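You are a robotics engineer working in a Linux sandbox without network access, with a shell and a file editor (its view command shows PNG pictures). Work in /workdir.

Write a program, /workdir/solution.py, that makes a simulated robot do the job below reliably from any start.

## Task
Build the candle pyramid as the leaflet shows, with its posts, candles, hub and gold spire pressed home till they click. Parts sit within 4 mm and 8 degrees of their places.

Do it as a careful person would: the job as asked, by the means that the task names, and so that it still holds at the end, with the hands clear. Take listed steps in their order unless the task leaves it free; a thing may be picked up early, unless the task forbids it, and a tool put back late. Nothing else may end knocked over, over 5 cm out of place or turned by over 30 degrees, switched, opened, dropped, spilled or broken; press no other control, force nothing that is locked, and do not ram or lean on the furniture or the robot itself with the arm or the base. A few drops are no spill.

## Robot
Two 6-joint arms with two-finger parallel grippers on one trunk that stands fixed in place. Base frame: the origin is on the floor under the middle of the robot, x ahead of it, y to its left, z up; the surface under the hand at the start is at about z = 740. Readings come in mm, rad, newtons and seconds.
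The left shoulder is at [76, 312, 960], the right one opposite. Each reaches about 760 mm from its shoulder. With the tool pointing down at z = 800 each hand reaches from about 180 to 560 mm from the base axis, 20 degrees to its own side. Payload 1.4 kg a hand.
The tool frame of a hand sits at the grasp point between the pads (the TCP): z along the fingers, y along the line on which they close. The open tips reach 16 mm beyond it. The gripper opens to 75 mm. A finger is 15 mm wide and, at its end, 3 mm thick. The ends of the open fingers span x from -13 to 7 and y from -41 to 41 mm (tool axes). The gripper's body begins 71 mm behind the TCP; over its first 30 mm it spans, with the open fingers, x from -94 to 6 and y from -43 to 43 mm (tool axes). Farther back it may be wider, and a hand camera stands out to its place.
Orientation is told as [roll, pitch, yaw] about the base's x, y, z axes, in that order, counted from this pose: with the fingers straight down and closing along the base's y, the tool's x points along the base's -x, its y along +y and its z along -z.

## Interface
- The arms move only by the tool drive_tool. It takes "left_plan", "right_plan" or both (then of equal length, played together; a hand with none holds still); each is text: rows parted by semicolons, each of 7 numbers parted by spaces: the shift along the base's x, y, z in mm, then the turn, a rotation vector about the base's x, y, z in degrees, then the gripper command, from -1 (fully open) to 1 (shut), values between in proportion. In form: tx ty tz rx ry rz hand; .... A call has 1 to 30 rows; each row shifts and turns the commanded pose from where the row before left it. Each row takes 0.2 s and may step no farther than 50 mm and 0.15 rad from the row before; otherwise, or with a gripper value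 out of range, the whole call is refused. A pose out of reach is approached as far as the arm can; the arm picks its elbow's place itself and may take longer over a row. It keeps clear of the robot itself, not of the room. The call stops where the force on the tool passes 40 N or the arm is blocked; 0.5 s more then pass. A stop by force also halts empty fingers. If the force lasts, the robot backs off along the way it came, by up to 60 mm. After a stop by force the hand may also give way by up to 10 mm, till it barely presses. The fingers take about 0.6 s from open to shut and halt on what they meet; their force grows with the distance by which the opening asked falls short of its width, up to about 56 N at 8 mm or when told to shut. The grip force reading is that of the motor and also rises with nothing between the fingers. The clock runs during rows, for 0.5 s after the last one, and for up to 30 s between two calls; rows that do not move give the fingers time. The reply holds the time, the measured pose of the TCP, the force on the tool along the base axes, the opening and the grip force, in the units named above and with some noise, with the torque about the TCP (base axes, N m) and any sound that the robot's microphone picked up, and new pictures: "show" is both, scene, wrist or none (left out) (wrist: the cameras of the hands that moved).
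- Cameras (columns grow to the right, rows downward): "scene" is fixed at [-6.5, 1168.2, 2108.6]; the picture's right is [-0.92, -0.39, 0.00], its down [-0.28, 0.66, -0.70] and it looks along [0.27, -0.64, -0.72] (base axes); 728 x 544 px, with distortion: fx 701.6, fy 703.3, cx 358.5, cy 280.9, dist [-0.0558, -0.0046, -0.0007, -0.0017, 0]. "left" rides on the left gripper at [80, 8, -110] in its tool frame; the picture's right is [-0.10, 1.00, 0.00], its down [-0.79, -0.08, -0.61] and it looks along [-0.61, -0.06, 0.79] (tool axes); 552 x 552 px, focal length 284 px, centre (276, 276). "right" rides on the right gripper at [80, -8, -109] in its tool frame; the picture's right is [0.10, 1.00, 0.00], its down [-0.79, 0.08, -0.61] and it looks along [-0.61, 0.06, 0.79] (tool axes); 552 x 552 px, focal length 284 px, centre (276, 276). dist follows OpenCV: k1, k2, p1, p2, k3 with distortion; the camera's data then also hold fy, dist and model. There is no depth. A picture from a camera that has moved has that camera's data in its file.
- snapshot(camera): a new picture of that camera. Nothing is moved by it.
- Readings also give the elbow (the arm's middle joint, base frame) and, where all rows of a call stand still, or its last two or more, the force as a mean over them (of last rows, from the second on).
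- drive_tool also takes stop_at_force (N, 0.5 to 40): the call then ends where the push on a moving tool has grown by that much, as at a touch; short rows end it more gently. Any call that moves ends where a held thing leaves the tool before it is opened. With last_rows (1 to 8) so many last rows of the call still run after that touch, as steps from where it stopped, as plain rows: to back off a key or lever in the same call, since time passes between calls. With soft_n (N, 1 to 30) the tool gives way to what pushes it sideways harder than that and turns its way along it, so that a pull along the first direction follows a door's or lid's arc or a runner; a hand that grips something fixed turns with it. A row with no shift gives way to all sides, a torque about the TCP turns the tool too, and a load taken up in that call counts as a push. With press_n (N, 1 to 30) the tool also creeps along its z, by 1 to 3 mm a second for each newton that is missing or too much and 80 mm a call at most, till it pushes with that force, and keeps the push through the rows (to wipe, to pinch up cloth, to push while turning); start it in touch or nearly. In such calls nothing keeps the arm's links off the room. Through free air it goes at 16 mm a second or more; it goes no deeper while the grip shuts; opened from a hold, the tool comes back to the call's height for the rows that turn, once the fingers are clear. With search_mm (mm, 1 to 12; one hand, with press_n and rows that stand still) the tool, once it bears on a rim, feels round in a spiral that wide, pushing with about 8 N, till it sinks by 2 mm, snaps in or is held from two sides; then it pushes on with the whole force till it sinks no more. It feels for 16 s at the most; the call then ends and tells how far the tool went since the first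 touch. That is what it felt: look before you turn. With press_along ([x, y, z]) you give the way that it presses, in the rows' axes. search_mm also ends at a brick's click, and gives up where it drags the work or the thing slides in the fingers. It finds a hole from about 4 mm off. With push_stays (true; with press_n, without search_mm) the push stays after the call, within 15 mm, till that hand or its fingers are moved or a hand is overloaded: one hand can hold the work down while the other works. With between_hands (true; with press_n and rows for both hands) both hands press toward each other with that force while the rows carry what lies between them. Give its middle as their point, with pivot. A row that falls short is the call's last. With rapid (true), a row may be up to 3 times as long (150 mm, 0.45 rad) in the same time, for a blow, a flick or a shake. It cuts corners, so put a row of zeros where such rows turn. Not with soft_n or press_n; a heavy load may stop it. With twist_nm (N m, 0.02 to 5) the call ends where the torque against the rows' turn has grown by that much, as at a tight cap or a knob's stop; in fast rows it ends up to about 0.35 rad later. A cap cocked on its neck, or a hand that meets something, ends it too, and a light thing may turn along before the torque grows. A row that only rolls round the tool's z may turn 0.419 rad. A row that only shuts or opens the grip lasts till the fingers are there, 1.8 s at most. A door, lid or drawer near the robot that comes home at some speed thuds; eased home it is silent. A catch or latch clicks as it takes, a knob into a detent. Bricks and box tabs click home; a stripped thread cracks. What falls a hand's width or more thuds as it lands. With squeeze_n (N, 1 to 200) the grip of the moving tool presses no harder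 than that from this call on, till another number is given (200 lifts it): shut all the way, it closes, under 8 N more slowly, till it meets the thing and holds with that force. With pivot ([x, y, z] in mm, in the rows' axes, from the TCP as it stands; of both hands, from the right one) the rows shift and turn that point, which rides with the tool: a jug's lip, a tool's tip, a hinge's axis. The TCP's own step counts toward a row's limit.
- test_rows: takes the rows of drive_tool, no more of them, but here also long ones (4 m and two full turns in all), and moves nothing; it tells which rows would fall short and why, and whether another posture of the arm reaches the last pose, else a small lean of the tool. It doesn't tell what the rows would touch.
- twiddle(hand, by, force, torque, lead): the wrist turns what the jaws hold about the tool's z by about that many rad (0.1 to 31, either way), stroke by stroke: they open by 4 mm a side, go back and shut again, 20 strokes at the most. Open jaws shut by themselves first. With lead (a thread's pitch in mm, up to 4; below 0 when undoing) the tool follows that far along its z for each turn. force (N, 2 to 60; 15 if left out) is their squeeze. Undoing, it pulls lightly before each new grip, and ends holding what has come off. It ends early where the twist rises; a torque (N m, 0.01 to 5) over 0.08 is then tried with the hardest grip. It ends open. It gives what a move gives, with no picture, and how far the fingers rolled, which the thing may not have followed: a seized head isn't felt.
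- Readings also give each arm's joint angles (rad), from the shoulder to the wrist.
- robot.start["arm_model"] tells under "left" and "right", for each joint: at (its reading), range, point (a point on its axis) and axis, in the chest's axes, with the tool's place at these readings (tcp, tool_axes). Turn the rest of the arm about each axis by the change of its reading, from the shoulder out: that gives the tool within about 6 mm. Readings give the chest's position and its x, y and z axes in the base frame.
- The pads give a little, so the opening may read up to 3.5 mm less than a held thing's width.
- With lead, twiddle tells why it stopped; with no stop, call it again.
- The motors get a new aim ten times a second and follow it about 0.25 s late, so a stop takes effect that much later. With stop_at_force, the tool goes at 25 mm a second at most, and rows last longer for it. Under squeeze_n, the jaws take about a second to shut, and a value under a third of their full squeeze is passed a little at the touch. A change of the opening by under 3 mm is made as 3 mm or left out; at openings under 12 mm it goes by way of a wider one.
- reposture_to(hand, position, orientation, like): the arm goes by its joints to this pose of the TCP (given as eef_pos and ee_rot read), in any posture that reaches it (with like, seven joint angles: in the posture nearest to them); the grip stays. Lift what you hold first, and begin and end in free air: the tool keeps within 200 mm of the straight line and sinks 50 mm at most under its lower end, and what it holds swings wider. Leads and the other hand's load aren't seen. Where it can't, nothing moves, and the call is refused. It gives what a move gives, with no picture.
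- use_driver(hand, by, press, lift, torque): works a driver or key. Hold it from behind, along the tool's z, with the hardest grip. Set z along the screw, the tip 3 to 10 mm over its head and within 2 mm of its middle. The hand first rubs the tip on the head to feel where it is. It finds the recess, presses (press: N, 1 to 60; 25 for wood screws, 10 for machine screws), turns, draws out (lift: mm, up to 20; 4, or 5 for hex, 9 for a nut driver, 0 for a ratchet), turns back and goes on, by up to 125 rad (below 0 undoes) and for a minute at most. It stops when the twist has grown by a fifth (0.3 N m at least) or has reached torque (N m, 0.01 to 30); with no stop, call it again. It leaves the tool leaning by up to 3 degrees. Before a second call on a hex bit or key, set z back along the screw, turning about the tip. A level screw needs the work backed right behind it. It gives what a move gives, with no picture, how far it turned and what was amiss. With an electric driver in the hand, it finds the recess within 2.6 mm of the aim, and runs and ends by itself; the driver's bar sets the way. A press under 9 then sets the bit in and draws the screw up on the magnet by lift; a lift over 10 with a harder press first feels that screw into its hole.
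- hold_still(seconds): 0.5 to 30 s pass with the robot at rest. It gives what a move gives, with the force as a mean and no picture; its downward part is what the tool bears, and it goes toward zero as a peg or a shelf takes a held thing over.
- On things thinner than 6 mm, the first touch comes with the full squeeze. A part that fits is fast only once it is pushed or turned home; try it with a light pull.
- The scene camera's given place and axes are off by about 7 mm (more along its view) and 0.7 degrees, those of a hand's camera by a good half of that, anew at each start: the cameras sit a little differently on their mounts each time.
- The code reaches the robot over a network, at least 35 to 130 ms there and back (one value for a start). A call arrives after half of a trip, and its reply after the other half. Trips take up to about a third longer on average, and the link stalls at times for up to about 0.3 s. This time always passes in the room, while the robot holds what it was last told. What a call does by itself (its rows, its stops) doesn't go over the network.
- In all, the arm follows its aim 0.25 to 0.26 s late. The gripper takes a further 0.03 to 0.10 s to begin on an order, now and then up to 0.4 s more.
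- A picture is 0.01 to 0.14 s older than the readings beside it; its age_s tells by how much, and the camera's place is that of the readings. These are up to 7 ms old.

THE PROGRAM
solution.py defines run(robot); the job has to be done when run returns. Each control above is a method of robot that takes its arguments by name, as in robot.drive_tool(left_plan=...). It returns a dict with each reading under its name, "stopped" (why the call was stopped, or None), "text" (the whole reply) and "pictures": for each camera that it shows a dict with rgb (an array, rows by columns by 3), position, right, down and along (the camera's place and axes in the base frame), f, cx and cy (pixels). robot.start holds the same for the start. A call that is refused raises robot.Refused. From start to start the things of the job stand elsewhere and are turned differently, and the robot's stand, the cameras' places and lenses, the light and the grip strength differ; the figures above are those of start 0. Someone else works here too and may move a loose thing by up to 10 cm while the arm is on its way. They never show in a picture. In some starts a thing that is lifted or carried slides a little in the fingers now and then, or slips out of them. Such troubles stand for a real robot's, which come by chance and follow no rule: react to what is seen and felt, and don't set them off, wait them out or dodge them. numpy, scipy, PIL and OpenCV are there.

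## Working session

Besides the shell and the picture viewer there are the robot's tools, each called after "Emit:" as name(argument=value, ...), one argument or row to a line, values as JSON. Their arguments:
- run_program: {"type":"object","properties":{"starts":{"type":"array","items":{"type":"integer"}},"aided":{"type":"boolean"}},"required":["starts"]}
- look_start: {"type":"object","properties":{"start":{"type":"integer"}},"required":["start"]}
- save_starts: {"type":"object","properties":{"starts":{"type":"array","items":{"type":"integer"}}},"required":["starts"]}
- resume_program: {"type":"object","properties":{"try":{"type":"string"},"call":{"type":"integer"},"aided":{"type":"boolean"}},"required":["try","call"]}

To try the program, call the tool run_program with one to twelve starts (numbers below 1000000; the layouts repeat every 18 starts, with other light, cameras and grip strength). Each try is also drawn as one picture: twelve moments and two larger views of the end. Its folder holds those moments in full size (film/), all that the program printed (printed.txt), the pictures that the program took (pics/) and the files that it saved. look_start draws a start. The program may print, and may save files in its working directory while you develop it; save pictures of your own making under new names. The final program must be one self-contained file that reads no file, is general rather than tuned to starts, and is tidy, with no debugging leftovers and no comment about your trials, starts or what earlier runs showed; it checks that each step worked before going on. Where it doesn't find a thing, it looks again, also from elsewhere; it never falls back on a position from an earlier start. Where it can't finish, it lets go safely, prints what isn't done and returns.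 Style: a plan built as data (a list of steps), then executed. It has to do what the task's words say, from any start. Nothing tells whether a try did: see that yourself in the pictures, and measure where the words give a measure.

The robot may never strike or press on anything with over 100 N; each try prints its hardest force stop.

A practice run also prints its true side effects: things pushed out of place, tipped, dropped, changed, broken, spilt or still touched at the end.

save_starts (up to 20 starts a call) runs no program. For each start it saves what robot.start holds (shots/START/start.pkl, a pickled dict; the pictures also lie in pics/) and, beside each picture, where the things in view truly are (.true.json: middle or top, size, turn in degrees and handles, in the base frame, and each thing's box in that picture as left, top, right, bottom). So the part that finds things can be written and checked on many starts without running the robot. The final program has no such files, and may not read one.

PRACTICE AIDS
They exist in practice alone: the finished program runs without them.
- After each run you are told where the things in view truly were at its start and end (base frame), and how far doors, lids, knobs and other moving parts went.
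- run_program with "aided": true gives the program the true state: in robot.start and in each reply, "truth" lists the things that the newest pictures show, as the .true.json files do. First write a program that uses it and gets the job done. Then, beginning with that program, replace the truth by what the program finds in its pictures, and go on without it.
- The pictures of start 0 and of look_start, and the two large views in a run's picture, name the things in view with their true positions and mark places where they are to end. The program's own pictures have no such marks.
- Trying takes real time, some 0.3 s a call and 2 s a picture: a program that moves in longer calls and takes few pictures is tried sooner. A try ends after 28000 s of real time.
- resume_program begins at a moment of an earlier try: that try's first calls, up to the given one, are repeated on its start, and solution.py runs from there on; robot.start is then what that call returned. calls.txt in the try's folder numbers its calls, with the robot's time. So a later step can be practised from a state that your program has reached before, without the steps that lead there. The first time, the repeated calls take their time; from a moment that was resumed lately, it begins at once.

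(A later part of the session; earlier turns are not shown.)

```bash
cd /workdir && sed -n 222,305p src/80_build.py; cat src/75_seat.py
```

```text
        moves.settle(arm, shifted(goal, UP * 14), (2.8, 2.8, 8))
        moves.line(arm, goal)
        if moves.settle(arm, goal, 2.0) > 2:
            raise Trouble(f"the fingers do not get round the {kind.name}", part)

    def take(self, arm, part, grip):
        """Closes the fingers on a part."""
        obstacles, tool = self.obstacles(part), part.pose() @ grip

        def room(margin):
            fingers, _ = gripper_points(part.kind.width + 2 * margin)
            return min(margin, obstacles.clearance(carry(tool, fingers)) + 2)

        self.reach(arm, part, grip, part.kind.width + 2 * max(PICK_MARGINS, key=room))
        self.moves.grip(arm, 0.0)
        if not -7 < arm.gap - part.kind.width < 6:
            raise Trouble(f"the fingers missed the {part.kind.name}", part)

    def hold(self, arm, part, grip):
        self.take(arm, part, grip)
        self.world.hand_over(part, arm, np.array([0.4, 1.0, 0.4, 0.015, 0.015, 0.015]))
        arm.load = part

    def pick(self, arm, part, grip):
        self.hold(arm, part, grip)
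        self.moves.rise(arm, part.kind.rims[0] + 22)
        self.look_at_load(arm, SLIDE)

    def look_at_load(self, arm, slide, *needed):
        if arm.gap < arm.load.kind.width - 7:
            raise Trouble(f"the {arm.load.kind.name} has slipped out")
        self.world.loosen(arm.load, spread(0.15, 0.4, 0.15 + slide), arm.load.local)
        self.look(arm, arm.load, *needed)

    def let_go(self, arm, parent):
        """The held part stays where it is, on this parent."""
        part = arm.load
        self.moves.relax(arm)
        self.world.hand_over(part, parent, spread(0.8, 1.0))
        arm.load = None
        self.moves.grip(arm, arm.gap + RELEASE)
        self.moves.rise(arm, hover_height(part.kind, part.pose(), arm.pose()))
        self.look(arm, part)

    def set_down(self, arm, T):
        """Sets the held part on the table."""
        part = arm.load
        T = T @ self.place_plan(arm, T)[1]
        self.moves.travel(arm, shifted(T, UP * 24) @ inverse(part.local))
        with suppress(Trouble):
            self.look_at_load(arm, SLIDE)
        self.moves.swoop(arm, shifted(T, UP * 2) @ inverse(part.local), 10)
        self.moves.line(arm, shifted(arm.pose(), UP * (T[2, 3] - part.pose()[2, 3] - 2)), stride=2, free=False)
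        self.let_go(arm, None)
        if not lies(T):
            self.world.put(part, None, at(*part.pose()[:2, 3], TABLE, heading(part.pose())), spread(2, 0.05, 0.05, 2))

    def relay(self, parts, goal):
        """Takes one of the parts to a place on the table from which a hand can bring it to the goal."""
        best = (2 * AWKWARD, None)
        for rank, stop in enumerate(T for T in self.stops(parts[0]) if parts[0].kind.stands or lies(T)):
            if best[0] < 3 + rank / 10:
                break
            onward = self.carry_plan(parts[0], stop, goal, min(AWKWARD, best[0] - 0.5))[0]
            if onward < np.inf:
                cost, *plan = self.parts_plan(parts, stop, best[0] - onward)
                best = cheapest([best, (cost + onward, *plan, stop)])
        if best[1]:
            _, arm, grip, part, stop = best
            self.pick(arm, part, grip)
            self.set_down(arm, stop)

    def shove(self, way):
        """Slides the vane rack along its own x, with both open fingers against one of its long sides."""
        moves, rack, side = self.moves, self.rack, np.sign(way)
        arm = self.nearer(rack.pose()[:2, 3])
        touch = tool_at((RACK_SIDES[0] - 21 if way > 0 else RACK_SIDES[1] + 7, 0, 21), 0)
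        self.use(arm)
        arm.opening = OPENING
        moves.travel(arm, rack.pose() @ at(-7 * side, 0, 60) @ touch)
        self.sight.look(arm, rack)
        moves.line(arm, rack.pose() @ at(-7 * side, 0, 60) @ touch, rack.pose() @ at(-7 * side, 0, 0) @ touch)
        before, lead = rack.pose(), 0.0
        for _ in range(2):


# ---------------------------------------------------------------- setting a held part in its seat

SPOTS = np.mgrid[-6:6.1:0.3, -5.1:5.2:0.3].reshape(2, -1).T     # outward from the arm's foot, and sideways
PRESS = (7, 12, 16, 20, 25, 30)                                 # newtons
SLIDE = 2.5                                                     # how far a part may slide in the fingers on its way
TOUCHES = 20


class Seating:
    """The held part, and the seat on the host that it is to go into."""

    def __init__(self, builder, arm, host, seat):
        self.moves, self.builder, self.arm, self.host, self.seat = builder.moves, builder, arm, host, seat
        self.part, self.kind = arm.load, arm.load.kind
        # From a rim: how far over it the part waits, how far under it a touch is aimed, and from where on it is in.
        self.hover, self.dip, self.past = (2.5, 4.0, 1.6) if self.kind.gentle else (1.8, 5.5, 2.7)
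        T = host.pose() @ seat
        x, y = unit(T[:2, 0] if self.kind.lean else T[:2, 3] - arm.foot)
        self.outward = np.array([[x, -y], [y, x]])

    def goal(self, height, aside=(0, 0)):
        """The tool's pose that holds the part over its seat."""
        T = shifted(self.host.pose() @ self.seat, np.r_[self.outward @ aside, height])
        return self.tipped(T, self.kind.lean)

    def tipped(self, T, angle):
        """The tool's pose when the part has the pose T and is then tipped about its foot."""
        return T @ pose(self.kind.foot, turn((0, angle, 0))) @ pose(-self.kind.foot) @ inverse(self.part.local)

    def offset(self):
        """Where the part's foot is from its seat: outward, sideways and up."""
        way = carry(self.part.pose(), self.kind.foot) - carry(self.host.pose() @ self.seat, self.kind.foot)
        return np.r_[way[:2] @ self.outward, way[2]]

    def foot(self):
        return carry(self.part.local, self.kind.foot)

    def look(self, slide=0.0):
        self.builder.look_at_load(self.arm, slide, self.host)

    def caught(self, starts):
        """For each place of touching down, the chance of dropping into a seat that lies at each spot.

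        An arm that is held up on its way down slides outward, so a touch on a firm host sweeps a short line.
        """
        way, (middle, half) = SPOTS - np.reshape(starts, (-1, 1, 2)), (0.3, 1.0) if self.kind.gentle else (1.2, 1.9)
        return 0.8 * np.exp(-((way[..., 0] - middle) / half) ** 4 - (way[..., 1] / self.kind.play) ** 2)

    def insert(self):
        kind, planned = self.kind, self.goal(0)
        self.moves.travel(self.arm, self.goal(kind.rims[0] + 24))
        if kind.gentle and self.builder.base in self.host.chain():
            self.builder.stand_by((self.host.pose() @ self.seat)[:3, 3] + UP * kind.rims[0])
        self.look(SLIDE)
        if np.linalg.norm(gap_between(planned, self.goal(0))[:2]) > 25:
            raise Trouble(f"the {self.host.kind.name} has been moved")
        if kind.gentle:
            self.moves.swoop(self.arm, self.goal(kind.rims[0] + 16), 8)
        for rim, floor in zip(kind.rims, (*np.add(kind.rims[1:], 2), kind.floor)):
            self.enter(rim, floor)

    def wait_over(self, rim, aside):
        """Brings the part down to just over a rim. Once it is past a higher rim, it stays under that one."""
        goal = self.goal(rim + self.hover, aside)
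        if rim == self.kind.rims[0]:
            self.moves.swoop(self.arm, goal, self.kind.stroke)
        else:
            self.moves.line(self.arm, shifted(goal, UP * 5.5), goal, stride=4)
        self.look()
        if self.offset()[2] > rim + self.hover + 8:
            raise Trouble(f"the {self.kind.name} is caught above its seat")

    def enter(self, rim, floor):
        """Touches down where the seat is likeliest, given the pictures and the misses, till the part is past the rim."""
        sight, depth = unit(self.arm.camera.pose()[:2, 2]) @ self.outward, 0.75 if self.builder.watcher else 1.1
        belief = (1 + ((SPOTS @ sight / depth) ** 2 + (SPOTS @ (-sight[1], sight[0]) / 0.6) ** 2) / 4) ** -3
        for _ in range(TOUCHES):
            chances = self.caught(SPOTS) @ belief
            for patience in (0.7, 0.55, 0.3, 0):
                self.wait_over(rim, SPOTS[chances.argmax()])
                sweep = self.caught(self.offset()[:2])[0]
                if sweep @ belief > patience * chances.max() or self.offset()[2] < rim - 3:
                    break
            self.lower(rim - self.dip)
            if self.offset()[2] > rim - 3.5 and not self.kind.gentle:
                self.moves.coax(self.arm, self.foot(), 5)
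            self.builder.shake(self.host)
            if self.offset()[2] < rim - self.past:
                if self.kind.lean:
                    upright = self.tipped(shifted(self.part.pose(), -UP * 3), -self.kind.lean)
                    self.moves.line(self.arm, upright, stride=3, free=False)
                self.sink(floor)
                if self.offset()[2] < rim - 4.5 or self.sticks(rim):
                    return
            belief *= 1 - sweep
        raise Trouble(f"the {self.kind.name} does not go into its seat")

    def sticks(self, rim):
        """Whether a part that is held up shows to be in so far that a lift would tug at its host."""
        if self.kind.lean or not self.kind.gentle:
            return False
        self.look()
        return self.offset()[2] < rim - 3

    def lower(self, height, back=0.0):
        way = self.offset()[2] - height
        if way > 0:
            goal = shifted(self.arm.pose(), -np.r_[self.outward[:, 0] * back, way])
            self.moves.line(self.arm, goal, stride=2 + way / 12, free=False)

    def sink(self, floor):
        """Lowers the part till it is down or is held up; by short stages, if it must not be dragged aside."""
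        first, stalls, gentle = self.offset(), 0, self.kind.gentle
        for _ in range(8):
            out, _, height = self.offset()
            if height < floor + 2.5 or stalls > gentle or gentle and out > max(first[0], 0) + 2:
                return
            self.lower(max(floor, height - (5.5 if gentle else 99)), np.clip(out - first[0], -1, 1))
            stalls = stalls + 1 if self.offset()[2] > height - 1.2 else 0

    def bottom_out(self):
        """Works the part down to the bottom. One that has to click is pressed harder till it does."""
        kind, world, height = self.kind, self.builder.world, np.inf
        while not world.clicked() and kind.floor + 2.5 + 2 * kind.click < self.offset()[2] < height - 0.3:
            height = self.offset()[2]
            if kind.gentle:
                self.moves.push(self.arm, 3, self.foot())
            else:
                self.moves.coax(self.arm, self.foot(), min(height + 3, 9))
        if not kind.click and not kind.gentle:
            self.moves.push(self.arm, 3, self.foot())
        for force in PRESS if kind.click else ():
            *aside, height = self.offset()
            if world.clicked() or world.popped or height > 4 + force / 3 or np.linalg.norm(aside) > 7 + force / 2:
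                return
            self.moves.push(self.arm, force, self.foot())
```

```bash
cd /workdir && cat src/20_shapes.py src/60_sight.py
```

```text
# ---------------------------------------------------------------- the kit

BASE_TOP, WASHER_TOP, DISC_TOP, POST_TOP, SHAFT_TOP, HUB_TOP = 19.6, 22.8, 7.6, 125.8, 149.7, 23.6
HOLES, CUPS, PEGS = ring(66.2, 3), ring(88.0, 3, 60 * DEG), ring(31.0, 3, 60 * DEG)
SLOT, RACK_TOP, RACK_SIDES, RACK_SLOTS = 20.0, 23.6, (-18.1, 49.7), 46 * (np.arange(6) - 2.5)


def base_solid():
    solid = Solid().prism(WALNUT, ring(115, 6), 0, BASE_TOP)
    for hole, cup in zip(HOLES, CUPS):
        solid.hole(4.1, BASE_TOP, hole)
        solid.lathe(BRASS, [(BASE_TOP, 16.3), (21.2, 16.3), (21.2, 10.3), (32.5, 10.3)], cup)
    return solid.lathe(BRASS, [(BASE_TOP, 8), (WASHER_TOP, 8)]).lathe(STEEL, [(WASHER_TOP, 2.5), (62, 2.5), (64, 1)])


def turntable_solid():
    solid = Solid().lathe(WHITE, [(0, 46), (DISC_TOP, 46)])
    for peg in PEGS:
        solid.lathe(MAPLE, [(DISC_TOP, 2.3), (13.7, 2.3), (14.7, 1.3)], peg)
    return solid.lathe(MAPLE, [(DISC_TOP, 8.9), (51.5, 8.9), (57.8, 6.1), (SHAFT_TOP, 6.1), (SHAFT_TOP, 3.9),
                               (161, 3.9), (162, 2.9)])


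def crown_solid():
    solid = Solid()
    outline = [(0, 0), (11.7, -20.2), (69.7, -11.7), (78.2, -5.4), (78.2, 5.4), (69.7, 11.7), (11.7, 20.2)]
    for k, hole in enumerate(HOLES):
        solid.prism(WALNUT, outline, 0, 10, at(0, 0, 0, k * 120 * DEG)).hole(3.8, 10, hole)
    return solid.hole(7.4, 10)


def hub_solid():
    solid = Solid().lathe(RED, [(0, 28.6), (HUB_TOP, 28.6)]).lathe(MAPLE, [(HUB_TOP, 2.9), (31, 2.9), (32, 1.9)])
    for k in range(6):
        solid.slot(at(0, 0, HUB_TOP, k * 60 * DEG) @ at(SLOT, 0, 0))
    return solid.hole(4.0, 0.05)


def vane_solid():
    blade = [(16, -6.1), (74.5, -21), (85.7, -12), (85.7, 12), (74.5, 21), (16, 6.1)]
    solid = Solid(angular=True).block(MAPLE, (-5, 16.4), (-4.9, 4.9), (0, 15.3)).block(MAPLE, (-5, 5), (-2.2, 2.2), (-16.5, 0))
    return solid.prism(MAPLE, blade, -1, 1, pose((0, 0, 9.8), turn((34 * DEG, 0, 0))))


def vane_rack_solid():
    solid = Solid(angular=True).block(CHERRY, RACK_SIDES, (-137.7, 137.7), (0, RACK_TOP))
    for y in RACK_SLOTS:
        solid.slot(at(0, y, RACK_TOP))
    return solid


def finger_solid(side):
    """A finger, by its cross sections: place along the tool, far and near edge, inner and outer face."""
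    sections = [(16, -3.7, 6.5, 0, 2.8), (4, -14.8, 6.5, 0, 4.9), (-12, -29.2, 7, 0.8, 7.5), (-32, -46.7, 7, 1.9, 16),
                (-48, -52, 6.5, 1.5, 20), (-60, -94, 7, 2, 24), (-68, -94, 7, 2, 24)]
    rims = [np.array([(far, inner, z), (near, inner, z), (near, outer, z),
                      (far, inner + max(2, (outer - inner) * (0.6 if z > -50 else 1)), z)]) * (1, side, 1)
            for z, far, near, inner, outer in sections]
    solid = Solid()
    for k, pair in enumerate(zip(rims, rims[1:])):
        solid.slab(GRIPPER, *pair) if k < 3 else solid.piece(GRIPPER, np.vstack(pair))
    return solid


FINGERS = [finger_solid(side).done(4) for side in (1, -1)]
PALM = Solid().block(GRIPPER, (-80, 7), (-43, 43), (-88, -62)).lathe(GRIPPER, [(-260, 36), (-88, 30)], (-44, 0)).done(9)
CAMERA = Solid().block(GRIPPER, (66, 108), (-24, 24), (-142, -98)).block(GRIPPER, (0, 70), (-14, 14), (-142, -112)).done(8)


WOOD = 6e-6     # newtons per cubic mm


class Kind:
    """A kind of thing.

    period: the turn about its axis after which it looks the same (0: any turn)
    holds: where the fingertips may lie on it, as (forward, height); each one costs a step more than the last
    width: across the fingers; headings: from how many sides it can be gripped
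    pitches: between which forward leans of the fingers a push on its seat does not tip it in the grip
    rims: at which heights over its seat it may catch on its way down; play: how far aside it still goes in
    stroke: from how far over the first rim it has to come straight down
    floor: how far over its seat the fingers aim to bring it, before it is let go or pressed
    lean: by how much it is tipped forward, so that one edge of its foot goes in first
    click: whether it is pressed home; gentle: whether a drag on its seat would lever the posts out
    """

    def __init__(self, name, solid, period=0.0, holds=(), width=0.0, headings=36, step=0.2, pitches=(0, 180), rims=(0.0,),
                 play=0.9, stroke=11.0, floor=-1.0, lean=0.0, click=False, gentle=False):
        self.name, self.solid, self.period = name, solid.done(), period * DEG
        self.holds, self.step, self.width, self.headings, self.pitches = holds, step, width, headings, np.radians(pitches)
        self.rims, self.play, self.stroke, self.floor, self.lean = rims, play, stroke, floor, lean * DEG
        self.click, self.gentle = click, gentle
        self.foot, self.weight = UP * solid.skin[:, 2].min(), WOOD * solid.volume
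        self.stands, self.rolls = self.foot[2] > -1, headings > 3 and width > 0


BASE = Kind("base", base_solid(), 120)
POST_RACK = Kind("post rack", Solid().block(CHERRY, (-51.9, 51.9), (-80, 80), (0, 17.9)), 360)
VANE_RACK = Kind("vane rack", vane_rack_solid(), 360)
TURNTABLE = Kind("turntable", turntable_solid(), 120, [(0, 85), (0, 100), (0, 120)], 12, rims=[42])
FIR = Kind("fir", Solid().lathe(MAPLE, [(0, 10.1), (9.8, 10.1)]).lathe(
    GREEN, [(9.8, 11.9), (22.8, 7.1), (22.8, 10.1), (35.8, 5), (35.8, 7.7), (54, 0.6)]),
    0, [(1, 4), (2, 16.5)], 23, step=1.6, rims=[7])
TOADSTOOL = Kind("toadstool", Solid().lathe(MAPLE, [(0, 10.1), (9.6, 10.1)]).lathe(WHITE, [(9.6, 7), (27.6, 5.6)]).lathe(
    RED, [(27.6, 12.5), (32.6, 11.3), (37.7, 7.8), (41, 1)]), 0, [(0, 17)], 25, rims=[7])
POST = Kind("post", Solid().lathe(MAPLE, [
    (-9, 2.9), (-8, 3.9), (0, 3.9), (0, 9), (16.7, 9), (23.3, 6.2), (49, 7.6), (99, 6.1), (108.7, 7.4), (POST_TOP, 7.4),
    (POST_TOP, 3), (136, 3), (137, 2)]), 0, [(0, 55), (0, 72), (0, 102)], 15, rims=[9], click=True)
CANDLE = Kind("candle", Solid().lathe(RED, [(0, 6.8), (63.7, 6.8), (70, 3)]).lathe(STEEL, [(70, 0.7), (78, 0.7)]),
              0, [(0, 32), (0, 44)], 13.6, rims=[11], click=True)
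CROWN = Kind("crown plate", crown_solid(), 120, [(24, 1.5), (42, 1.5)], 34.5, 3, pitches=(33, 180), rims=[26.9, 11.2],
             stroke=21, floor=3, gentle=True)
HUB = Kind("hub", hub_solid(), 60, [(0, 5)], 57, pitches=(0, 53), rims=[12], floor=1.5, click=True, gentle=True)
VANE = Kind("vane", vane_solid(), 360, [(8.5, 3.5)], 10, 1, rims=[15.5], play=0.55, lean=5, gentle=True)
SPIRE = Kind("spire", Solid().lathe(BRASS, [
    (0, 7.6), (10.4, 7.6), (15, 4.4), (22, 7.6), (27.7, 7.9), (32.2, 5.2), (34.6, 2.9), (48.7, 1)]), 0, [(0, 19)], 15.6,
    rims=[9.5], floor=1.5, click=True, gentle=True)

# Where the open fingers can straddle a seated vane to turn the rotor; the degrees till they touch it, and till it follows.
STRADDLES = {Kind("vane", vane_solid(), 360, [(6, 6)], 10, 1): (7, 15),
             Kind("vane", vane_solid(), 360, [(-68, -5)], 35, 1): (2.5, 6.5)}

# A spot that the shut fingers press on, and where such spots lie on the crown plate: next to the posts.
SPOT = Kind("spot", Solid().lathe(WALNUT, [(-1, 1), (0, 1)]), 0, [(0, 0)])
OVER_POSTS = [at(*spot, 10) for spot in ring(56, 3)]

IN_SLOT = pose((0, 0, 1), turn((0, 2 * DEG, 0)))      # a vane stands a little proud of its slot, and droops
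RACKS = {POST_RACK: [(POST, at(30, y, 17.9)) for y in (-55, 0, 55)] + [(CANDLE, at(-30, y, 6)) for y in (-55, 0, 55)],
         VANE_RACK: [(VANE, at(0, y, RACK_TOP) @ IN_SLOT) for y in RACK_SLOTS]}
LOOSE = [BASE, VANE_RACK, POST_RACK, CROWN, TURNTABLE, HUB, FIR, FIR, TOADSTOOL, SPIRE]


# ---------------------------------------------------------------- seeing

class Trouble(Exception):
    """Something went wrong that a new look, above all at the suspect, and another try may mend."""

    def __init__(self, text, suspect=None):
        super().__init__(text)
        self.suspect = suspect


SEEN, SURE, FOUND = 0.3, 0.45, 0.56     # shares of a model's edges that the picture bears out
CLEAR_LEAD = 4.5                        # edge points
PINCH = np.array([0.0, 0.0, 10.0])      # the point of the tool about which a held part may swing
SWINGS = [pose(PINCH, turn((0, angle * DEG, 0))) @ pose(-PINCH) for angle in (0, 12, -12, 24, -24, 36, -36, 48, -48)]
SLIDES = (8, 16, 24, 32, 40)            # by how much it may slide down
LEVELS = [(0, 100, np.inf), (BASE_TOP, 42, 112), (WASHER_TOP + DISC_TOP, 0, 52)]    # height, and from where to where off the axis


def standing(kind):
    """The poses in which a thing may stand on the table at the origin."""
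    yaws = np.arange(-45, 46, 9) if kind in RACKS else np.arange(0, max(kind.period / DEG, 1), 12)
    return [at(0, 0, 0, yaw * DEG) for yaw in (yaws if kind not in (HUB, TURNTABLE) else [0])]


def lying(kind, tilts=range(80, 110)):
    """The poses in which a round thing may lie on its side, tilted by the steadiest of these degrees."""
    skin = kind.solid.skin
    R = min((turn((0, tilt * DEG, 0)) for tilt in tilts), key=lambda R: np.mean(skin @ R[2]) - np.min(skin @ R[2]))
    rest = pose((-np.mean(skin @ R[0]), 0, -np.min(skin @ R[2])), R)
    return [at(0, 0, 0, yaw * DEG) @ rest for yaw in range(0, 360, 12)]


def fallen(kind):
    """The poses in which a round thing may lie, lean on something or, if it is squat, be upside down."""
    return lying(kind) + lying(kind, [42])[::2] + lying(kind, [164 if kind is HUB else 64])[::2]


def alike(kind, T, near):
    """The pose T, turned about its axis to the like one that is nearest to another pose."""
    R = T[:3, :3].T @ near[:3, :3]
    spin = np.arctan2(R[1, 0] - R[0, 1], R[0, 0] + R[1, 1])
    return T @ at(0, 0, 0, spin - (wrap(spin, kind.period) if kind.period else 0))


def merit(quality, bodies):
    """The share of these bodies' edges that matched, and how many edge points show."""
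    pairs = np.array([quality[body] for body in bodies if body in quality]).reshape(-1, 2)
    return pairs[:, 0] @ pairs[:, 1] / max(pairs[:, 1].sum(), 1), pairs[:, 1].sum()


class Sight:
    """Keeps the world up to date with the hand cameras' pictures."""

    def __init__(self, robot, world):
        self.robot, self.world = robot, world
        self.quality = {}
        self.spun = None

    def picture(self, arm):
        reply = self.robot.snapshot(camera=arm.name)
        self.world.listen(reply)
        view = View(reply["pictures"][arm.name])
        view.arm = arm
        return view

    def calibrate(self, arm):
        """Finds from the fingers' edges how the camera sits on its mount."""
        view = self.picture(arm)
        for _ in range(2):
            self.world.fit(view, arm.fingers)

    def refine(self, view):
        """Fits all parts to the picture, without heeding those that do not match it."""
        world = self.world
        saved = world.save()
        self.quality = world.fit(view, world.parts)
        good = [body for body, (share, _) in self.quality.items() if share > SEEN]
        if len(good) < len(self.quality):
            world.restore(saved)
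            self.quality.update(world.fit(view, good))

    def observe(self, arm):
        """Takes a picture and fits all parts to it."""
        world, view = self.world, self.picture(arm)
        for body in world.parts:
            if body.parent is None:
                world.loosen(body, spread(0.1, 0, 0, 0.05))
        saved = world.save()
        self.refine(view)
        for body in world.parts:
            limit = self.spin_doubt(body)
            if limit and (local := self.best_turned(view, body, limit, CLEAR_LEAD)) is not body.local:
                world.restore(saved)
                body.local = local
                world.loosen(body, spread(0, 0, 0, 3), local)
                saved = world.save()
                self.refine(view)
        return view

    def spin_doubt(self, body):
        """How far off its turn may be: of a rotor that was touched, or of a body that only pegs or slots tell it by."""
        bare = body.kind is TURNTABLE and len(self.world.family(body)) == 1 or body.kind is HUB and not body.seat
        if bare and merit(self.quality, [body])[1] >= 60:
            return body.kind.period / 2
        return 45 * DEG * (body is self.spun)

    def look(self, arm, *needed):
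        """Takes a picture. What is not where it was is sought in it; the needed things have to show."""
        world, view, self.spun = self.world, self.observe(arm), None
        for body in [body for body in world.parts if not body.seat and (body.parent is None or body in needed)]:
            share, count = merit(self.quality, [body])
            if share < SURE and count >= (10 if body in needed else 40):
                self.mend(view, body)
        for body in needed:
            if merit(self.quality, world.family(body.chain()[-1]) if body.seat else [body])[0] < SEEN:
                raise Trouble(f"the {body.kind.name} does not show where it should", body)
        return view

    def watch(self, arm, part):
        """Looks from the side at a part in the other hand, whose own camera cannot tell how it leans."""
        if isinstance(part.parent, Arm):
            self.world.loosen(part, np.array([0, 0, 0, 0, 4 * DEG, 0]), pose(PINCH))
        view = self.observe(arm)
        share, count = merit(self.quality, [part])
        if share < SURE and count >= 25:
            self.mend(view, part)

    def mend(self, view, body):
        """Tries whether a body that matches poorly has slipped a little, has swung or slid in the fingers, or has been moved."""
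        family, old = self.world.family(body), body.pose()
        share, count = merit(self.quality, family)
        guesses = [old]
        if isinstance(body.parent, Arm):
            guesses = [body.parent.pose() @ swing @ body.local for swing in SWINGS] + [shifted(old, -UP * way) for way in SLIDES]
        if self.confirm(view, body, body.parent, guesses, max(FOUND, share + 0.1), 0.9 * share * count):
            return
        if body.parent is None and share < SEEN and not lies(old):
            rests = [at(0, 0, 0, heading(old) + k * 9 * DEG) for k in range(-5, 6)] if len(family) > 1 else standing(body.kind)
            self.locate(view, body, rests, within=140)

    def locate(self, view, body, rests, within=np.inf):
        """Seeks a thing that rests in one of these ways, and returns whether it was found."""
        world, old, found = self.world, body.pose(), body.found
        solids = [(member.solid, inverse(old) @ member.pose()) for member in world.family(body)]
        body.found = False
        world.arrange(view)
        view.balance()
        guesses = []
        for _, guess in candidates(view, unexplained(view), solids, rests):
            for T in self.supported(view, body, guess):
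                new = all(np.linalg.norm(gap_between(T, other) * (1, 1, 1, 40, 40, 40)) > 14 for other in guesses)
                if new and 220 < T[0, 3] < 740 and abs(T[1, 3]) < 600 and np.linalg.norm(gap_between(T, old)[:2]) < within:
                    guesses.append(T)
        body.found, count = found, 4 + len(rests) // 12
        guesses = guesses[:count] + [T for T in guesses[count:] if body.kind.rolls and not lies(T)][:1]
        return self.confirm(view, body, None, [alike(body.kind, T, old) for T in guesses])

    def supported(self, view, body, T):
        """The poses, on the line of sight to a pose on the table, at which the table, the base or the disc bears a body."""
        base = self.world.all(BASE)[0]
        if not (base.found and body.kind.rolls):
            return [T]
        middle, poses = carry(T, body.solid.skin).mean(0), []
        sight = view.pose[:3, 3] - middle
        for height, inner, outer in LEVELS:
            shift = sight * height / sight[2]
            if inner <= np.linalg.norm((middle + shift - base.pose()[:3, 3])[:2]) < outer:
                poses.append(shifted(T, shift))
        return poses

    def confirm(self, view, body, host, guesses, least_share=FOUND, least_edges=8):
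        """Puts a thing at that one of some rough poses, on a host or on the table, which the picture bears out."""
        world, family = self.world, self.world.family(body)
        saved, best = world.save(), (0, None)
        for rank, T in enumerate(guesses):
            world.put(body, host, T, spread(2.5, 4)) if host else world.put_as_seen(body, T, view)
            world.fit(view, family)
            if body.kind in (HUB, TURNTABLE) and len(family) == 1:
                body.local = self.best_turned(view, body, body.kind.period / 2)
                world.loosen(body, spread(0, 0, 0, 3), body.local)
            share, count = merit(world.fit(view, family), family)
            proof = (share - SEEN - 0.003 * rank) * np.sqrt(count)
            afloat = host is None and lies(T) and not lies(body.pose())
            if share > least_share and share * count > least_edges and proof > best[0] and not afloat:
                best = proof, world.save()
            world.restore(saved)
        if best[1]:
            world.restore(best[1])
            self.refine(view)
        return bool(best[1])

    def match(self, view, bodies):
        """By about how many edge points the picture shows these bodies just where they are thought to be."""
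        self.world.arrange(view)
        total = 0.0
        for body in bodies:
            _, pixels, normals, materials = view.outline(body.solid, body.pose())
            if len(pixels):
                offsets, scores = view.edge_scores(pixels, normals, materials, 4)
                total += np.sum(pick_edges(offsets, scores, np.zeros(len(pixels)), np.full(len(pixels), 1.5))[1] - SEEN)
        return total

    def best_turned(self, view, body, limit, lead=0.0):
        """A body's local pose, turned about its axis so that its pegs, slots and load match better by this lead.

        Of a hub that has fallen over, only the slots tell which face is the top.
        """
        local, family, matches = body.local, self.world.family(body), []
        choices = [local @ at(0, 0, 0, spin) if abs(spin) > DEG else local for spin in np.arange(-limit, limit + 0.01, 5 * DEG)]
        if body.kind is HUB and lies(body.pose()):
            choices += [T @ pose(UP * HUB_TOP, turn((np.pi, 0, 0))) for T in choices]
        for body.local in choices:
            matches.append(self.match(view, family) - lead * (body.local is not local))
        body.local = local
        self.world.arrange(view)
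        return choices[np.argmax(matches)]
```

```bash
cd /workdir && cat src/50_world.py src/55_find.py; cat tmp/dev.py
```

```text
# ---------------------------------------------------------------- what is known of the world

def spread(shift, tilt, height=None, spin=None):
    """Standard deviations of a pose: mm sideways and in height, degrees of tilt and of spin."""
    return np.array([shift, shift, shift if height is None else height,
                     tilt * DEG, tilt * DEG, (tilt if spin is None else spin) * DEG])


JITTER = spread(0.15, 0.15)         # by how much one picture misjudges a part, however many edges it shows
EDGE_NOISE, SIZE_NOISE = 0.6, 0.7   # pixels: of one edge point, and of a part's apparent size


class Body:
    """A solid with a pose on its parent: an arm, another body, or the room."""

    def __init__(self, solid, parent=None, local=np.eye(4), kind=None):
        self.solid, self.parent, self.local, self.kind = solid, parent, local, kind
        self.states, self.seat, self.found = None, None, parent is not None
        self.stock = parent, local

    def pose(self):
        return self.local if self.parent is None else self.parent.pose() @ self.local

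    def chain(self):
        """This body and the bodies that it rests on."""
        return [self] + (self.parent.chain() if isinstance(self.parent, Body) else [])

    def twist(self, size):
        """The small motion of this body, about the base frame's origin, for each error in the filter."""
        H = np.zeros((6, size)) if self.parent is None else self.parent.twist(size)
        if self.states is not None:
            T = self.pose()
            H[:, self.states] += adjoint(pose(T[:3, 3], T[:3, :3] @ self.local[:3, :3].T))
        return H


class World:
    """The places of all parts and the errors of the arms and their cameras, with their joint covariance."""

    def __init__(self, start):
        self.covariance = np.zeros((0, 0))
        self.arms = {name: Arm(name, start) for name in HANDS}
        self.bodies, self.kit = [], []
        self.clicks = self.popped = 0       # by the sounds: how many click fits have gone home, and how many are out again
        for name, arm in self.arms.items():
            arm.states = self.grow(ARM_ERRORS)
            arm.camera = self.add(Body(None, arm, inverse(arm.read) @ View(start["pictures"][name]).pose))
            self.loosen(arm.camera, spread(3.5, 0.4))
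            arm.fingers = [Body(finger, arm) for finger in FINGERS]
            arm.palm = Body(PALM, arm)
        self.take(start)
        for kind in LOOSE:
            thing = self.add(Body(kind.solid, kind=kind))
            self.kit.append(thing)
            for member, local in RACKS.get(kind, ()):
                self.kit.append(self.add(Body(member.solid, thing, local, member)))
                self.loosen(self.kit[-1], spread(0.4, 1.5, 0.3))

    @property
    def parts(self):
        return [body for body in self.kit if body.chain()[-1].found]

    def all(self, kind):
        return [body for body in self.kit if body.kind is kind]

    def family(self, body):
        return [other for other in self.kit if body in other.chain()]

    def grow(self, deviations):
        size = len(self.covariance)
        self.covariance = np.pad(self.covariance, (0, len(deviations)))
        self.covariance[size:, size:] = np.diag(np.square(deviations))
        return slice(size, len(self.covariance))

    def add(self, body):
        body.states = self.grow(np.zeros(6))
        self.bodies.append(body)
        return body

    def loosen(self, body, deviations, frame=None):
        """Makes a body's pose less certain; the deviations may be told in some frame on its parent."""
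        A = np.eye(6) if frame is None else adjoint(shifted(frame, -body.local[:3, 3]))
        self.covariance[body.states, body.states] += A @ np.diag(deviations ** 2) @ A.T

    def put(self, body, parent, T, deviations, twist=None):
        """The body is now at about the pose T and rides on this parent.

        What was known of its place is forgotten, unless the twist tells with which errors it goes.
        """
        size = len(self.covariance)
        body.parent, body.local, body.found = parent, T if parent is None else inverse(parent.pose()) @ T, True
        link = np.eye(size)
        link[body.states] = 0
        if twist is not None:
            frame = pose(T[:3, 3], T[:3, :3] @ body.local[:3, :3].T)
            link[body.states] = adjoint(inverse(frame)) @ (twist - (0 if parent is None else parent.twist(size)))
        self.covariance = link @ self.covariance @ link.T
        self.loosen(body, deviations)

    def lose(self, body):
        """Nothing is known of where this body is, but that it was last here."""
        self.put(body, None, body.pose(), np.zeros(6))
        body.found, body.seat = False, None

    def hand_over(self, body, parent, deviations):
        self.put(body, parent, body.pose(), deviations, body.twist(len(self.covariance)))

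    def put_as_seen(self, body, T, view):
        """Puts a body on the table where a picture shows it, and so with that camera's errors."""
        ray, follow = T[:3, 3] - view.pose[:3, 3], np.diag([1.0, 1, 1, 0, 0, 1])
        follow[:3, :3] -= np.outer(ray, UP) / ray[2]
        twist = adjoint(pose(T[:3, 3])) @ follow @ adjoint(pose(-T[:3, 3])) @ view.arm.camera.twist(len(self.covariance))
        rough = max(5, np.ptp(body.solid.skin[:, :2], axis=0).max() / 12)
        self.put(body, None, T, spread(5, 6, 2) if lies(T) else spread(rough, 0.05, 0.05, 6), twist)

    def listen(self, reply):
        """A click fit snaps when it goes home, pops when it is levered out, and snaps again when it is back."""
        for sound in re.findall("snap|click|pop", reply["text"].partition("heard")[2]):
            if sound == "pop":
                self.popped += 1
            elif self.popped:
                self.popped -= 1
            else:
                self.clicks += 1

    def clicked(self):
        """Whether the part that is being fitted has clicked."""
        return self.clicks > sum(body.kind.click for body in self.kit if body.seat)

    def take(self, reply):
        for arm in self.arms.values():
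            way = arm.take(reply)
            if way > 0.003:
                drift, keep = slice(arm.states.start, arm.states.start + 6), np.exp(-0.02 - way / 0.6)
                arm.errors[:6] *= keep
                self.covariance[drift] *= keep
                self.covariance[:, drift] *= keep
                self.covariance[drift, drift] += np.diag(DRIFT ** 2) * (1 - keep ** 2) * (1 if arm.angles[2] > 0.9 else 25)
            for side, finger in zip((1, -1), arm.fingers):
                finger.local = at(0, side * arm.gap / 2, 0)

    def save(self):
        places = [(body.parent, body.local, body.found) for body in self.bodies]
        return self.covariance.copy(), [arm.errors.copy() for arm in self.arms.values()], places

    def restore(self, saved):
        self.covariance = saved[0].copy()
        for arm, errors in zip(self.arms.values(), saved[1]):
            arm.errors = errors.copy()
        for body, place in zip(self.bodies, saved[2]):
            body.parent, body.local, body.found = place

    def correct(self, change):
        for arm in self.arms.values():
            arm.errors = arm.errors + change[arm.states]
        for body in self.bodies:
            if change[body.states].any():
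                body.local = moved(body.local, change[body.states])

    def arrange(self, view):
        grippers = [body for arm in self.arms.values() for body in arm.fingers + [arm.palm]]
        view.pose = view.arm.camera.pose()
        view.arrange([(body.solid, body.pose()) for body in self.parts + grippers])

    def fit(self, view, bodies):
        """Refines everything by the edges of these bodies in the picture. Returns how well each one matches."""
        size = len(self.covariance)
        total, quality, doubt = np.zeros(size), {}, None
        for narrowing in (1, 0.35, 0.1, 0):
            self.arrange(view)
            view.balance()
            camera = view.arm.camera.twist(size)
            seen, H, lines, jitter = [], [], [], []
            for body in bodies:
                T = body.pose()
                points, pixels, normals, materials = view.outline(body.solid, T)
                if len(points) >= 10:
                    slope = view.edge_jacobian(points, normals)
                    seen.append(body)
                    H.append(adjoint(pose(-T[:3, 3])) @ (body.twist(size) - camera))
                    lines.append((np.c_[slope, np.cross(points - T[:3, 3], slope)], pixels, normals, materials))
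                    ray = np.r_[points.mean(0) - view.pose[:3, 3], 0, 0, 0] * SIZE_NOISE / np.linalg.norm(pixels.std(0))
                    jitter.append(np.diag(JITTER ** 2) + np.outer(ray, ray))
            if not seen:
                return {}
            H = np.vstack(H)
            doubt = H @ self.covariance @ H.T + block_diag(*jitter)
            blocks = [slice(6 * k, 6 * k + 6) for k in range(len(seen))]
            edges = []
            for block, (J, pixels, normals, materials) in zip(blocks, lines):
                blur = np.clip(narrowing * np.sqrt(np.einsum("ni,ij,nj", J, doubt[block, block], J) / len(J)), 0.8, 22)
                reach = round(2.5 * blur) + 3 + round(4 * narrowing)
                edges.append((J, blur, *view.edge_scores(pixels, normals, materials, reach)))
            shift = np.zeros(len(H))
            for cooling in np.geomspace(1.5, 0.25, 6):
                information, pull = np.zeros_like(doubt), np.zeros(len(H))
                for body, block, (J, blur, offsets, scores) in zip(seen, blocks, edges):
                    width = max(cooling * (blur + 2 * narrowing), EDGE_NOISE)
                    found, trust = pick_edges(offsets, scores, J @ shift[block], np.full(len(J), width))
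                    weighted = J.T * trust / width ** 2 / max(1, len(J) / 40) ** 0.5
                    information[block, block], pull[block] = weighted @ J, weighted @ found
                    quality[body] = trust.mean(), len(J)
                gain = np.linalg.inv(np.eye(len(H)) + information @ doubt)
                step = gain @ (pull + information @ H @ total)
                shift = doubt @ step - H @ total
            change = self.covariance @ H.T @ step - total
            self.correct(change)
            total += change
        spill = self.covariance @ H.T
        self.covariance -= spill @ gain @ information @ spill.T
        self.covariance = (self.covariance + self.covariance.T) / 2
        self.arrange(view)
        return {body: quality[body] for body in seen}


def unexplained(view):
    """At every second pixel, how much likelier its colour is on each material than on what the model shows."""
    rgb = cv2.GaussianBlur(view.rgb, (0, 0), 0.6)[::2, ::2]
    colours = colour_space(rgb, view.cloth)
    pixels = np.mgrid[0:view.size[0]:2, 0:view.size[1]:2].T.astype(float)
    shown = np.hstack([view.cast(row.reshape(-1, 2))[1] for row in np.array_split(pixels, 8)]).reshape(rgb.shape[:2])
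    shown[shown == ROOM] = CLOTH
    like = {material: likeness(colours, material) + 0.03 for material in range(CLOTH, GRIPPER + 1)}
    near = {material: cv2.dilate(np.uint8(shown == material), np.ones((5, 5))) for material in np.unique(shown)}
    known = np.max([like[material] * near[material] for material in near], 0)
    hidden = near.get(GRIPPER, 0)
    return {material: np.float32(np.clip(np.log(like[material] / known), -2, 2) * (1 - hidden)) for material in like}


def candidates(view, gains, solids, rests):
    """Poses on the table at which these (solid, pose) pairs would explain the picture, the best first."""
    eye, layout = view.pose[:3, 3], view.layout
    materials = np.concatenate([solid.materials for solid, _ in solids])
    skin = np.vstack([carry(T, solid.skin[::7]) for solid, T in solids])
    promise = np.max([gains[material] for material in set(materials) - {HOLE, STEEL}], 0)

    def on_table(pixels, height):
        rays = view.rays(pixels)
        return eye + rays * ((TABLE + height - eye[2]) / np.minimum(rays[:, 2:], -0.15))

    height = np.mean([carry(rest, skin)[:, 2].mean() for rest in rests])
    spots = on_table(2.0 * np.argwhere(cv2.erode(promise, np.ones((2, 2))) > 1)[:, ::-1], height)
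    near = np.linalg.norm(spots - eye, axis=1) < 3 * (eye[2] - TABLE)
    spots = spots[near & (abs(spots[:, 0] - 480) < 290) & (abs(spots[:, 1]) < 620)]
    cell = max(40, np.ptp(skin, axis=0).max() / 2.5)
    _, members, counts = np.unique(spots[:, :2] // cell, axis=0, return_inverse=True, return_counts=True)
    found = []
    for index in np.flatnonzero(counts >= 5):
        spot = spots[members == index].mean(0)
        for rest in rests:
            T = shifted(rest, np.r_[spot[:2] - carry(rest, skin)[:, :2].mean(0), TABLE])
            pixels, depth = view.project(carry(T, skin))
            if depth.min() < 60:
                continue
            low, high = np.int32(pixels.min(0) // 2 - 5), np.int32(pixels.max(0) // 2 + 6)
            view.arrange([(solid, T @ local) for solid, local in solids])
            grid = np.mgrid[low[0]:high[0], low[1]:high[1]].T
            shown = view.cast(2.0 * grid.reshape(-1, 2))[1].reshape(grid.shape[:2])
            body = np.uint8(shown > CLOTH)
            rim = cv2.dilate(body, np.ones((5, 5))) - cv2.dilate(body, np.ones((3, 3)))
            play = int(0.4 * cell * view.focal[0] / depth.mean()) + 2
            size, corner = tuple(high - low + 2 * play), np.float32([[1, 0, play - low[0]], [0, 1, play - low[1]]])
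            layers = [(gains[material], shown == material) for material in np.unique(shown[body > 0])]
            layers.append((-promise.clip(0) * float(min(2, 0.7 * body.sum() / max(rim.sum(), 1))), rim))
            score = sum(cv2.matchTemplate(cv2.warpAffine(gain, corner, size), np.float32(mask), cv2.TM_CCORR)
                        for gain, mask in layers) / max(body.sum(), 12)
            _, best, _, place = cv2.minMaxLoc(score)
            middle = pixels.mean(0, keepdims=True)
            shift = on_table(middle + 2 * (np.array(place) - play), height) - on_table(middle, height)
            found.append((best, shifted(T, shift[0] * (1, 1, 0))))
    view.layout = layout
    return sorted((pair for pair in found if pair[0] > 0.35), key=lambda pair: -pair[0])


# ======== development harness
import pickle, time, os, glob, functools, traceback, sys
np.set_printoptions(linewidth=220, suppress=True, precision=2)
LOG = open('out.txt', 'w'); T0 = time.time(); ST = {'calls': 0, 'time': 0, 'depth': 0, 'pic': 0, 'truth': []}
def note(*a): print('%3d %4d %4d' % (ST['calls'], ST['time'], time.time() - T0), ' ' * ST['depth'], *a, file=LOG, flush=True)
def brief(x):
    if isinstance(x, Arm): return x.name
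    if isinstance(x, Body): return x.kind.name if x.kind else '?'
    if isinstance(x, Kind): return x.name
    if isinstance(x, Step): return str(x)
    if isinstance(x, np.ndarray) and x.shape == (4, 4):
        z = x[:3, 2]; return '<%.1f %.1f %.1f p%d h%d>' % (*x[:3, 3], np.degrees(np.arccos(min(1, abs(z[2])))), np.degrees(np.arctan2(x[0, 1] * -1, x[1, 1])))
    if isinstance(x, (float, np.floating)): return '%.2f' % x
    if isinstance(x, (int, str, bool, np.bool_)) or x is None: return str(x)
    if isinstance(x, tuple) and len(x) < 7: return '(' + ' '.join(map(brief, x)) + ')'
    return ''
def trace(cls, name, after=None):
    f = getattr(cls, name)
    @functools.wraps(f)
    def g(self, *a, **k):
        if after is None: note(name, *map(brief, a))
        ST['depth'] += 1
        try: r = f(self, *a, **k)
        finally: ST['depth'] -= 1
        if after: note(name, *after(self, r, *a, **k))
        return r
    setattr(cls, name, g)
class Spy:
    def __init__(s, robot): s.robot, s.start, s.Refused = robot, robot.start, robot.Refused
    def __getattr__(s, n):
        def call(**k):
            if ST['calls'] > MAX_CALLS: raise Abort
            r = getattr(s.robot, n)(**k); ST['calls'] += 1; ST['time'] = r.get('time', ST['time'])
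            if 'left_eef_pos' in r: ST['last'] = (r['time'], r['left_eef_pos'], r['right_eef_pos'])
            extra = [l for l in r['text'].split('\n') if l and not l.startswith(('time', 'left_', 'right_', 'chest', 'picture')) and 'joints allow' not in l and not l.startswith('stops so far')]
            if extra and n != 'snapshot': note('!!', ' / '.join(extra)[:400])
            if 'truth' in r and r.get('pictures'): ST['truth'] = r['truth']
            return r
        return call
def tip(arm):
    b = arm.load
    return carry(b.pose(), (0, 0, b.solid.skin[:, 2].min())) if b else arm.pose()[:3, 3]
def off(self, arm):
    if not arm.load or 'seat' not in ST or ST['seat'].part is not arm.load: return ''
    return 'OFF %s tilt %.1f' % (ST['seat'].offset(), np.degrees(np.arccos(min(1, arm.load.pose()[2, 2]))))
TRUE = {'pyramid base': (BASE, 32), 'turntable': (TURNTABLE, 81), 'little fir': (FIR, 27), 'little toadstool': (TOADSTOOL, 20.5), 'turned post': (POST, 63.5), 'red candle': (CANDLE, 35), 'fan hub': (HUB, 16)}
_look = Sight.look
def look(self, arm, *needed, f=_look):
    pic = self.picture; keep = []
    self.picture = lambda a: keep.append(pic(a)) or keep[-1]
    try: return f(self, arm, *needed)
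    finally:
        del self.picture
        v = keep[0]; self.world.arrange(v); im = cv2.resize(v.rgb.astype('u1')[:, :, ::-1], None, fx=2, fy=2, interpolation=cv2.INTER_CUBIC)
        for b in self.world.parts + arm.fingers:
            for p in v.outline(b.solid, b.pose())[1]: cv2.circle(im, tuple(int(x) for x in ((p + .5) * 2 - .5) * 16), 12, (255, 0, 255), -1, cv2.LINE_AA, 4)
        cv2.imwrite('v%04d.jpg' % ST['calls'], im[::-1, ::-1][330:])
        pickle.dump((v.rgb.astype('u1'), arm.name, v.pose, arm.pose(), arm.gap, [(b.kind.name, b.pose(), self.quality.get(b), b is arm.load) for b in self.world.parts], ST['truth']), open('p%04d.pkl' % ST['calls'], 'wb'))
        q = self.quality; show = list(needed) + [b for b in q if b not in needed and b.kind and (b.kind is BASE or q[b][0] < SURE and q[b][1] > 30)]
        arm = arm if f is _look else self.world.arms[OTHER_HAND[arm.name]]
        note('look' if f is _look else 'WATCH', arm.name, ' '.join('%s %.2f/%d' % (b.kind.name[:6], *q.get(b, (0, 0))) for b in show), off(self, arm), 'hand %s' % arm.load.local[:3, 3] if arm.load else '')
Sight.look = look; _watch = Sight.watch; Sight.watch = lambda s, a, p: look(s, a, p, f=_watch)
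for n in ('reach', 'stroke', 'put_aside', 'aim', 'pick', 'let_go', 'turn_rotor', 'fit', 'align', 'search', 'relay', 'set_down', 'recover', 'survey', 'press_on', 'press_down', 'stand_by', 'shove'):
    if hasattr(Builder, n): trace(Builder, n)
for n in ('enter', 'sink', 'bottom_out'): trace(Seating, n)
_sinit = Seating.__init__
def sinit(self, *a): _sinit(self, *a); ST['seat'] = self; note('seating')
Seating.__init__ = sinit
_tinit = Trouble.__init__
class Abort(Exception): pass
def tinit(self, *a):
    note('TROUBLE', a[0]); _tinit(self, *a); ST['troubles'] = ST.get('troubles', 0) + 1
    if ST['troubles'] > MAX_TROUBLES: raise Abort
MAX_TROUBLES = 99; MAX_CALLS = 1000
Trouble.__init__ = tinit
trace(Builder, 'misfit', lambda s, r, *a: ('%.2f aside %.2f high %.1f deg, clicks %d popped %d' % (r[0], r[1], r[2] / DEG, s.world.clicks, s.world.popped),))
trace(Builder, 'stroke_plan', lambda s, r, *a: (brief(r),))

trace(Moves, 'coax', lambda s, r, arm, *a: ('F', arm.force, off(s, arm)))
trace(Sight, 'confirm', lambda s, r, v, b, h, g, *a: (b.kind.name, brief(h), len(g), r, brief(b.pose()) if r else '', s.quality.get(b) if r else ''))
trace(Sight, 'mend', lambda s, r, v, b: (b.kind.name, s.quality.get(b), brief(b.pose())))
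trace(Moves, 'travel', lambda s, r, arm, T: (arm.name, brief(T), gap_between(T, arm.pose())[:3], 'q3 %.2f' % arm.angles[2]))
trace(Moves, 'line', lambda s, r, arm, *T, **k: (brief(T[-1]), 'err', gap_between(T[-1], arm.pose())[:3], 'F', arm.force, off(s, arm)))
trace(Moves, 'push', lambda s, r, arm, f, *a: (f, 'F', arm.force, 'gap', arm.gap, off(s, arm)))
trace(Moves, 'relax', lambda s, r, arm: ('F', arm.force, off(s, arm)))
trace(Moves, 'grip', lambda s, r, arm, o: (brief(o), 'gap', arm.gap, 'F', arm.force))
DROPS = []; FORCE_DROPS = False
_send = Moves.send
def send(self, arm, commands):
    if arm.load and arm.load.kind.name in DROPS and 'seat' in ST and ST['seat'].part is arm.load and len(commands) > 5:
        DROPS.remove(arm.load.kind.name); f = ST['rng'].uniform(.25, 1); note('FORCED DROP', arm.load.kind.name, '%.2f' % f)
        _send(self, arm, commands[:int(f * len(commands)) + 1]); note('dropped at', brief(arm.load.pose())); self.grip(arm, arm.gap + 10); self.grip(arm, 0.0); raise Trouble('forced drop')
    return _send(self, arm, commands)
Moves.send = send
class Pack(pickle.Pickler):
    def persistent_id(s, o):
        if isinstance(o, (Kind, Solid, Step)): return next(i for i, x in enumerate(shared()) if x is o)
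        if isinstance(o, Spy): return 'robot'
        if isinstance(o, type) and o.__name__ in CLASSES: return o.__name__
class Unpack(pickle.Unpickler):
    def persistent_load(s, i): return s.robot if i == 'robot' else globals()[i] if isinstance(i, str) else shared()[i]
CLASSES = 'Builder World Arm Body Sight Moves'.split()
def shared():
    kinds = [BASE, POST_RACK, VANE_RACK, TURNTABLE, FIR, TOADSTOOL, POST, CANDLE, CROWN, HUB, VANE, SPIRE]
    return kinds + [k.solid for k in kinds] + FINGERS + [PALM] + PLAN
def key(last): return '%.1f_%s' % (last[0], '_'.join('%.0f' % x for x in (*last[1], *last[2])))
def checkpoint(b, index):
    a = b.active; b.moves.send(a, [a.command])
    with open('ck_%s.pkl' % key(ST['last']), 'wb') as f: Pack(f).dump((b, index, ST['calls']))
    note('CHECKPOINT before step', index, 'call', ST['calls'], 'real %d s' % (time.time() - T0))
def begin(robot):
    robot = Spy(robot); st = robot.start
    if st.get('time', 0) > 1:
        now = np.r_[st['time'], st['left_eef_pos'], st['right_eef_pos']]
        far = lambda f: np.abs(np.float64(os.path.basename(f)[3:-4].split('_')) - now).max()
        f = min(sorted(glob.glob('/workdir/runs/*/ck_*.pkl'), reverse=True), key=far); note('resume', f, now); assert far(f) < 4, now
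        u = Unpack(open(f, 'rb')); u.robot = robot; b, index, ST['calls'] = u.load(); w = b.world
        if not hasattr(b, 'watcher'):
            b.watcher = None; seated = sum(x.kind.click for x in w.kit if x.seat); w.clicks, w.popped = seated, seated - w.clicks
        return b, index
    return Builder(robot), -1
def run(robot):
    b, first = begin(robot); first = max(first, 0)
    ST['rng'] = np.random.default_rng(int(abs(robot.start['right_eef_pos'][0] * 1000 + robot.start['left_eef_pos'][1] * 10)))
    if FORCE_DROPS: DROPS.append(str(ST['rng'].choice(['fir', 'fir', 'fir', 'toadstool', 'candle'])))
    try:
        for i in range(first, min(len(PLAN), first + STEPS)):
            note('=== STEP', i, PLAN[i])
            if carry_out(b, PLAN[i]): 
                note('GAVE UP'); print('GAVE UP at', i)
                if not (FORCE_DROPS and PLAN[i].kind in (FIR, TOADSTOOL, CANDLE) and not b.active.load): break
                x = b.spare(PLAN[i].kind)[0]; x.seat = PLAN[i]; x.found = True; b.world.clicks += x.kind.click
            checkpoint(b, i + 1)
    except Exception:
        note(traceback.format_exc()); print(traceback.format_exc()[-300:])
```

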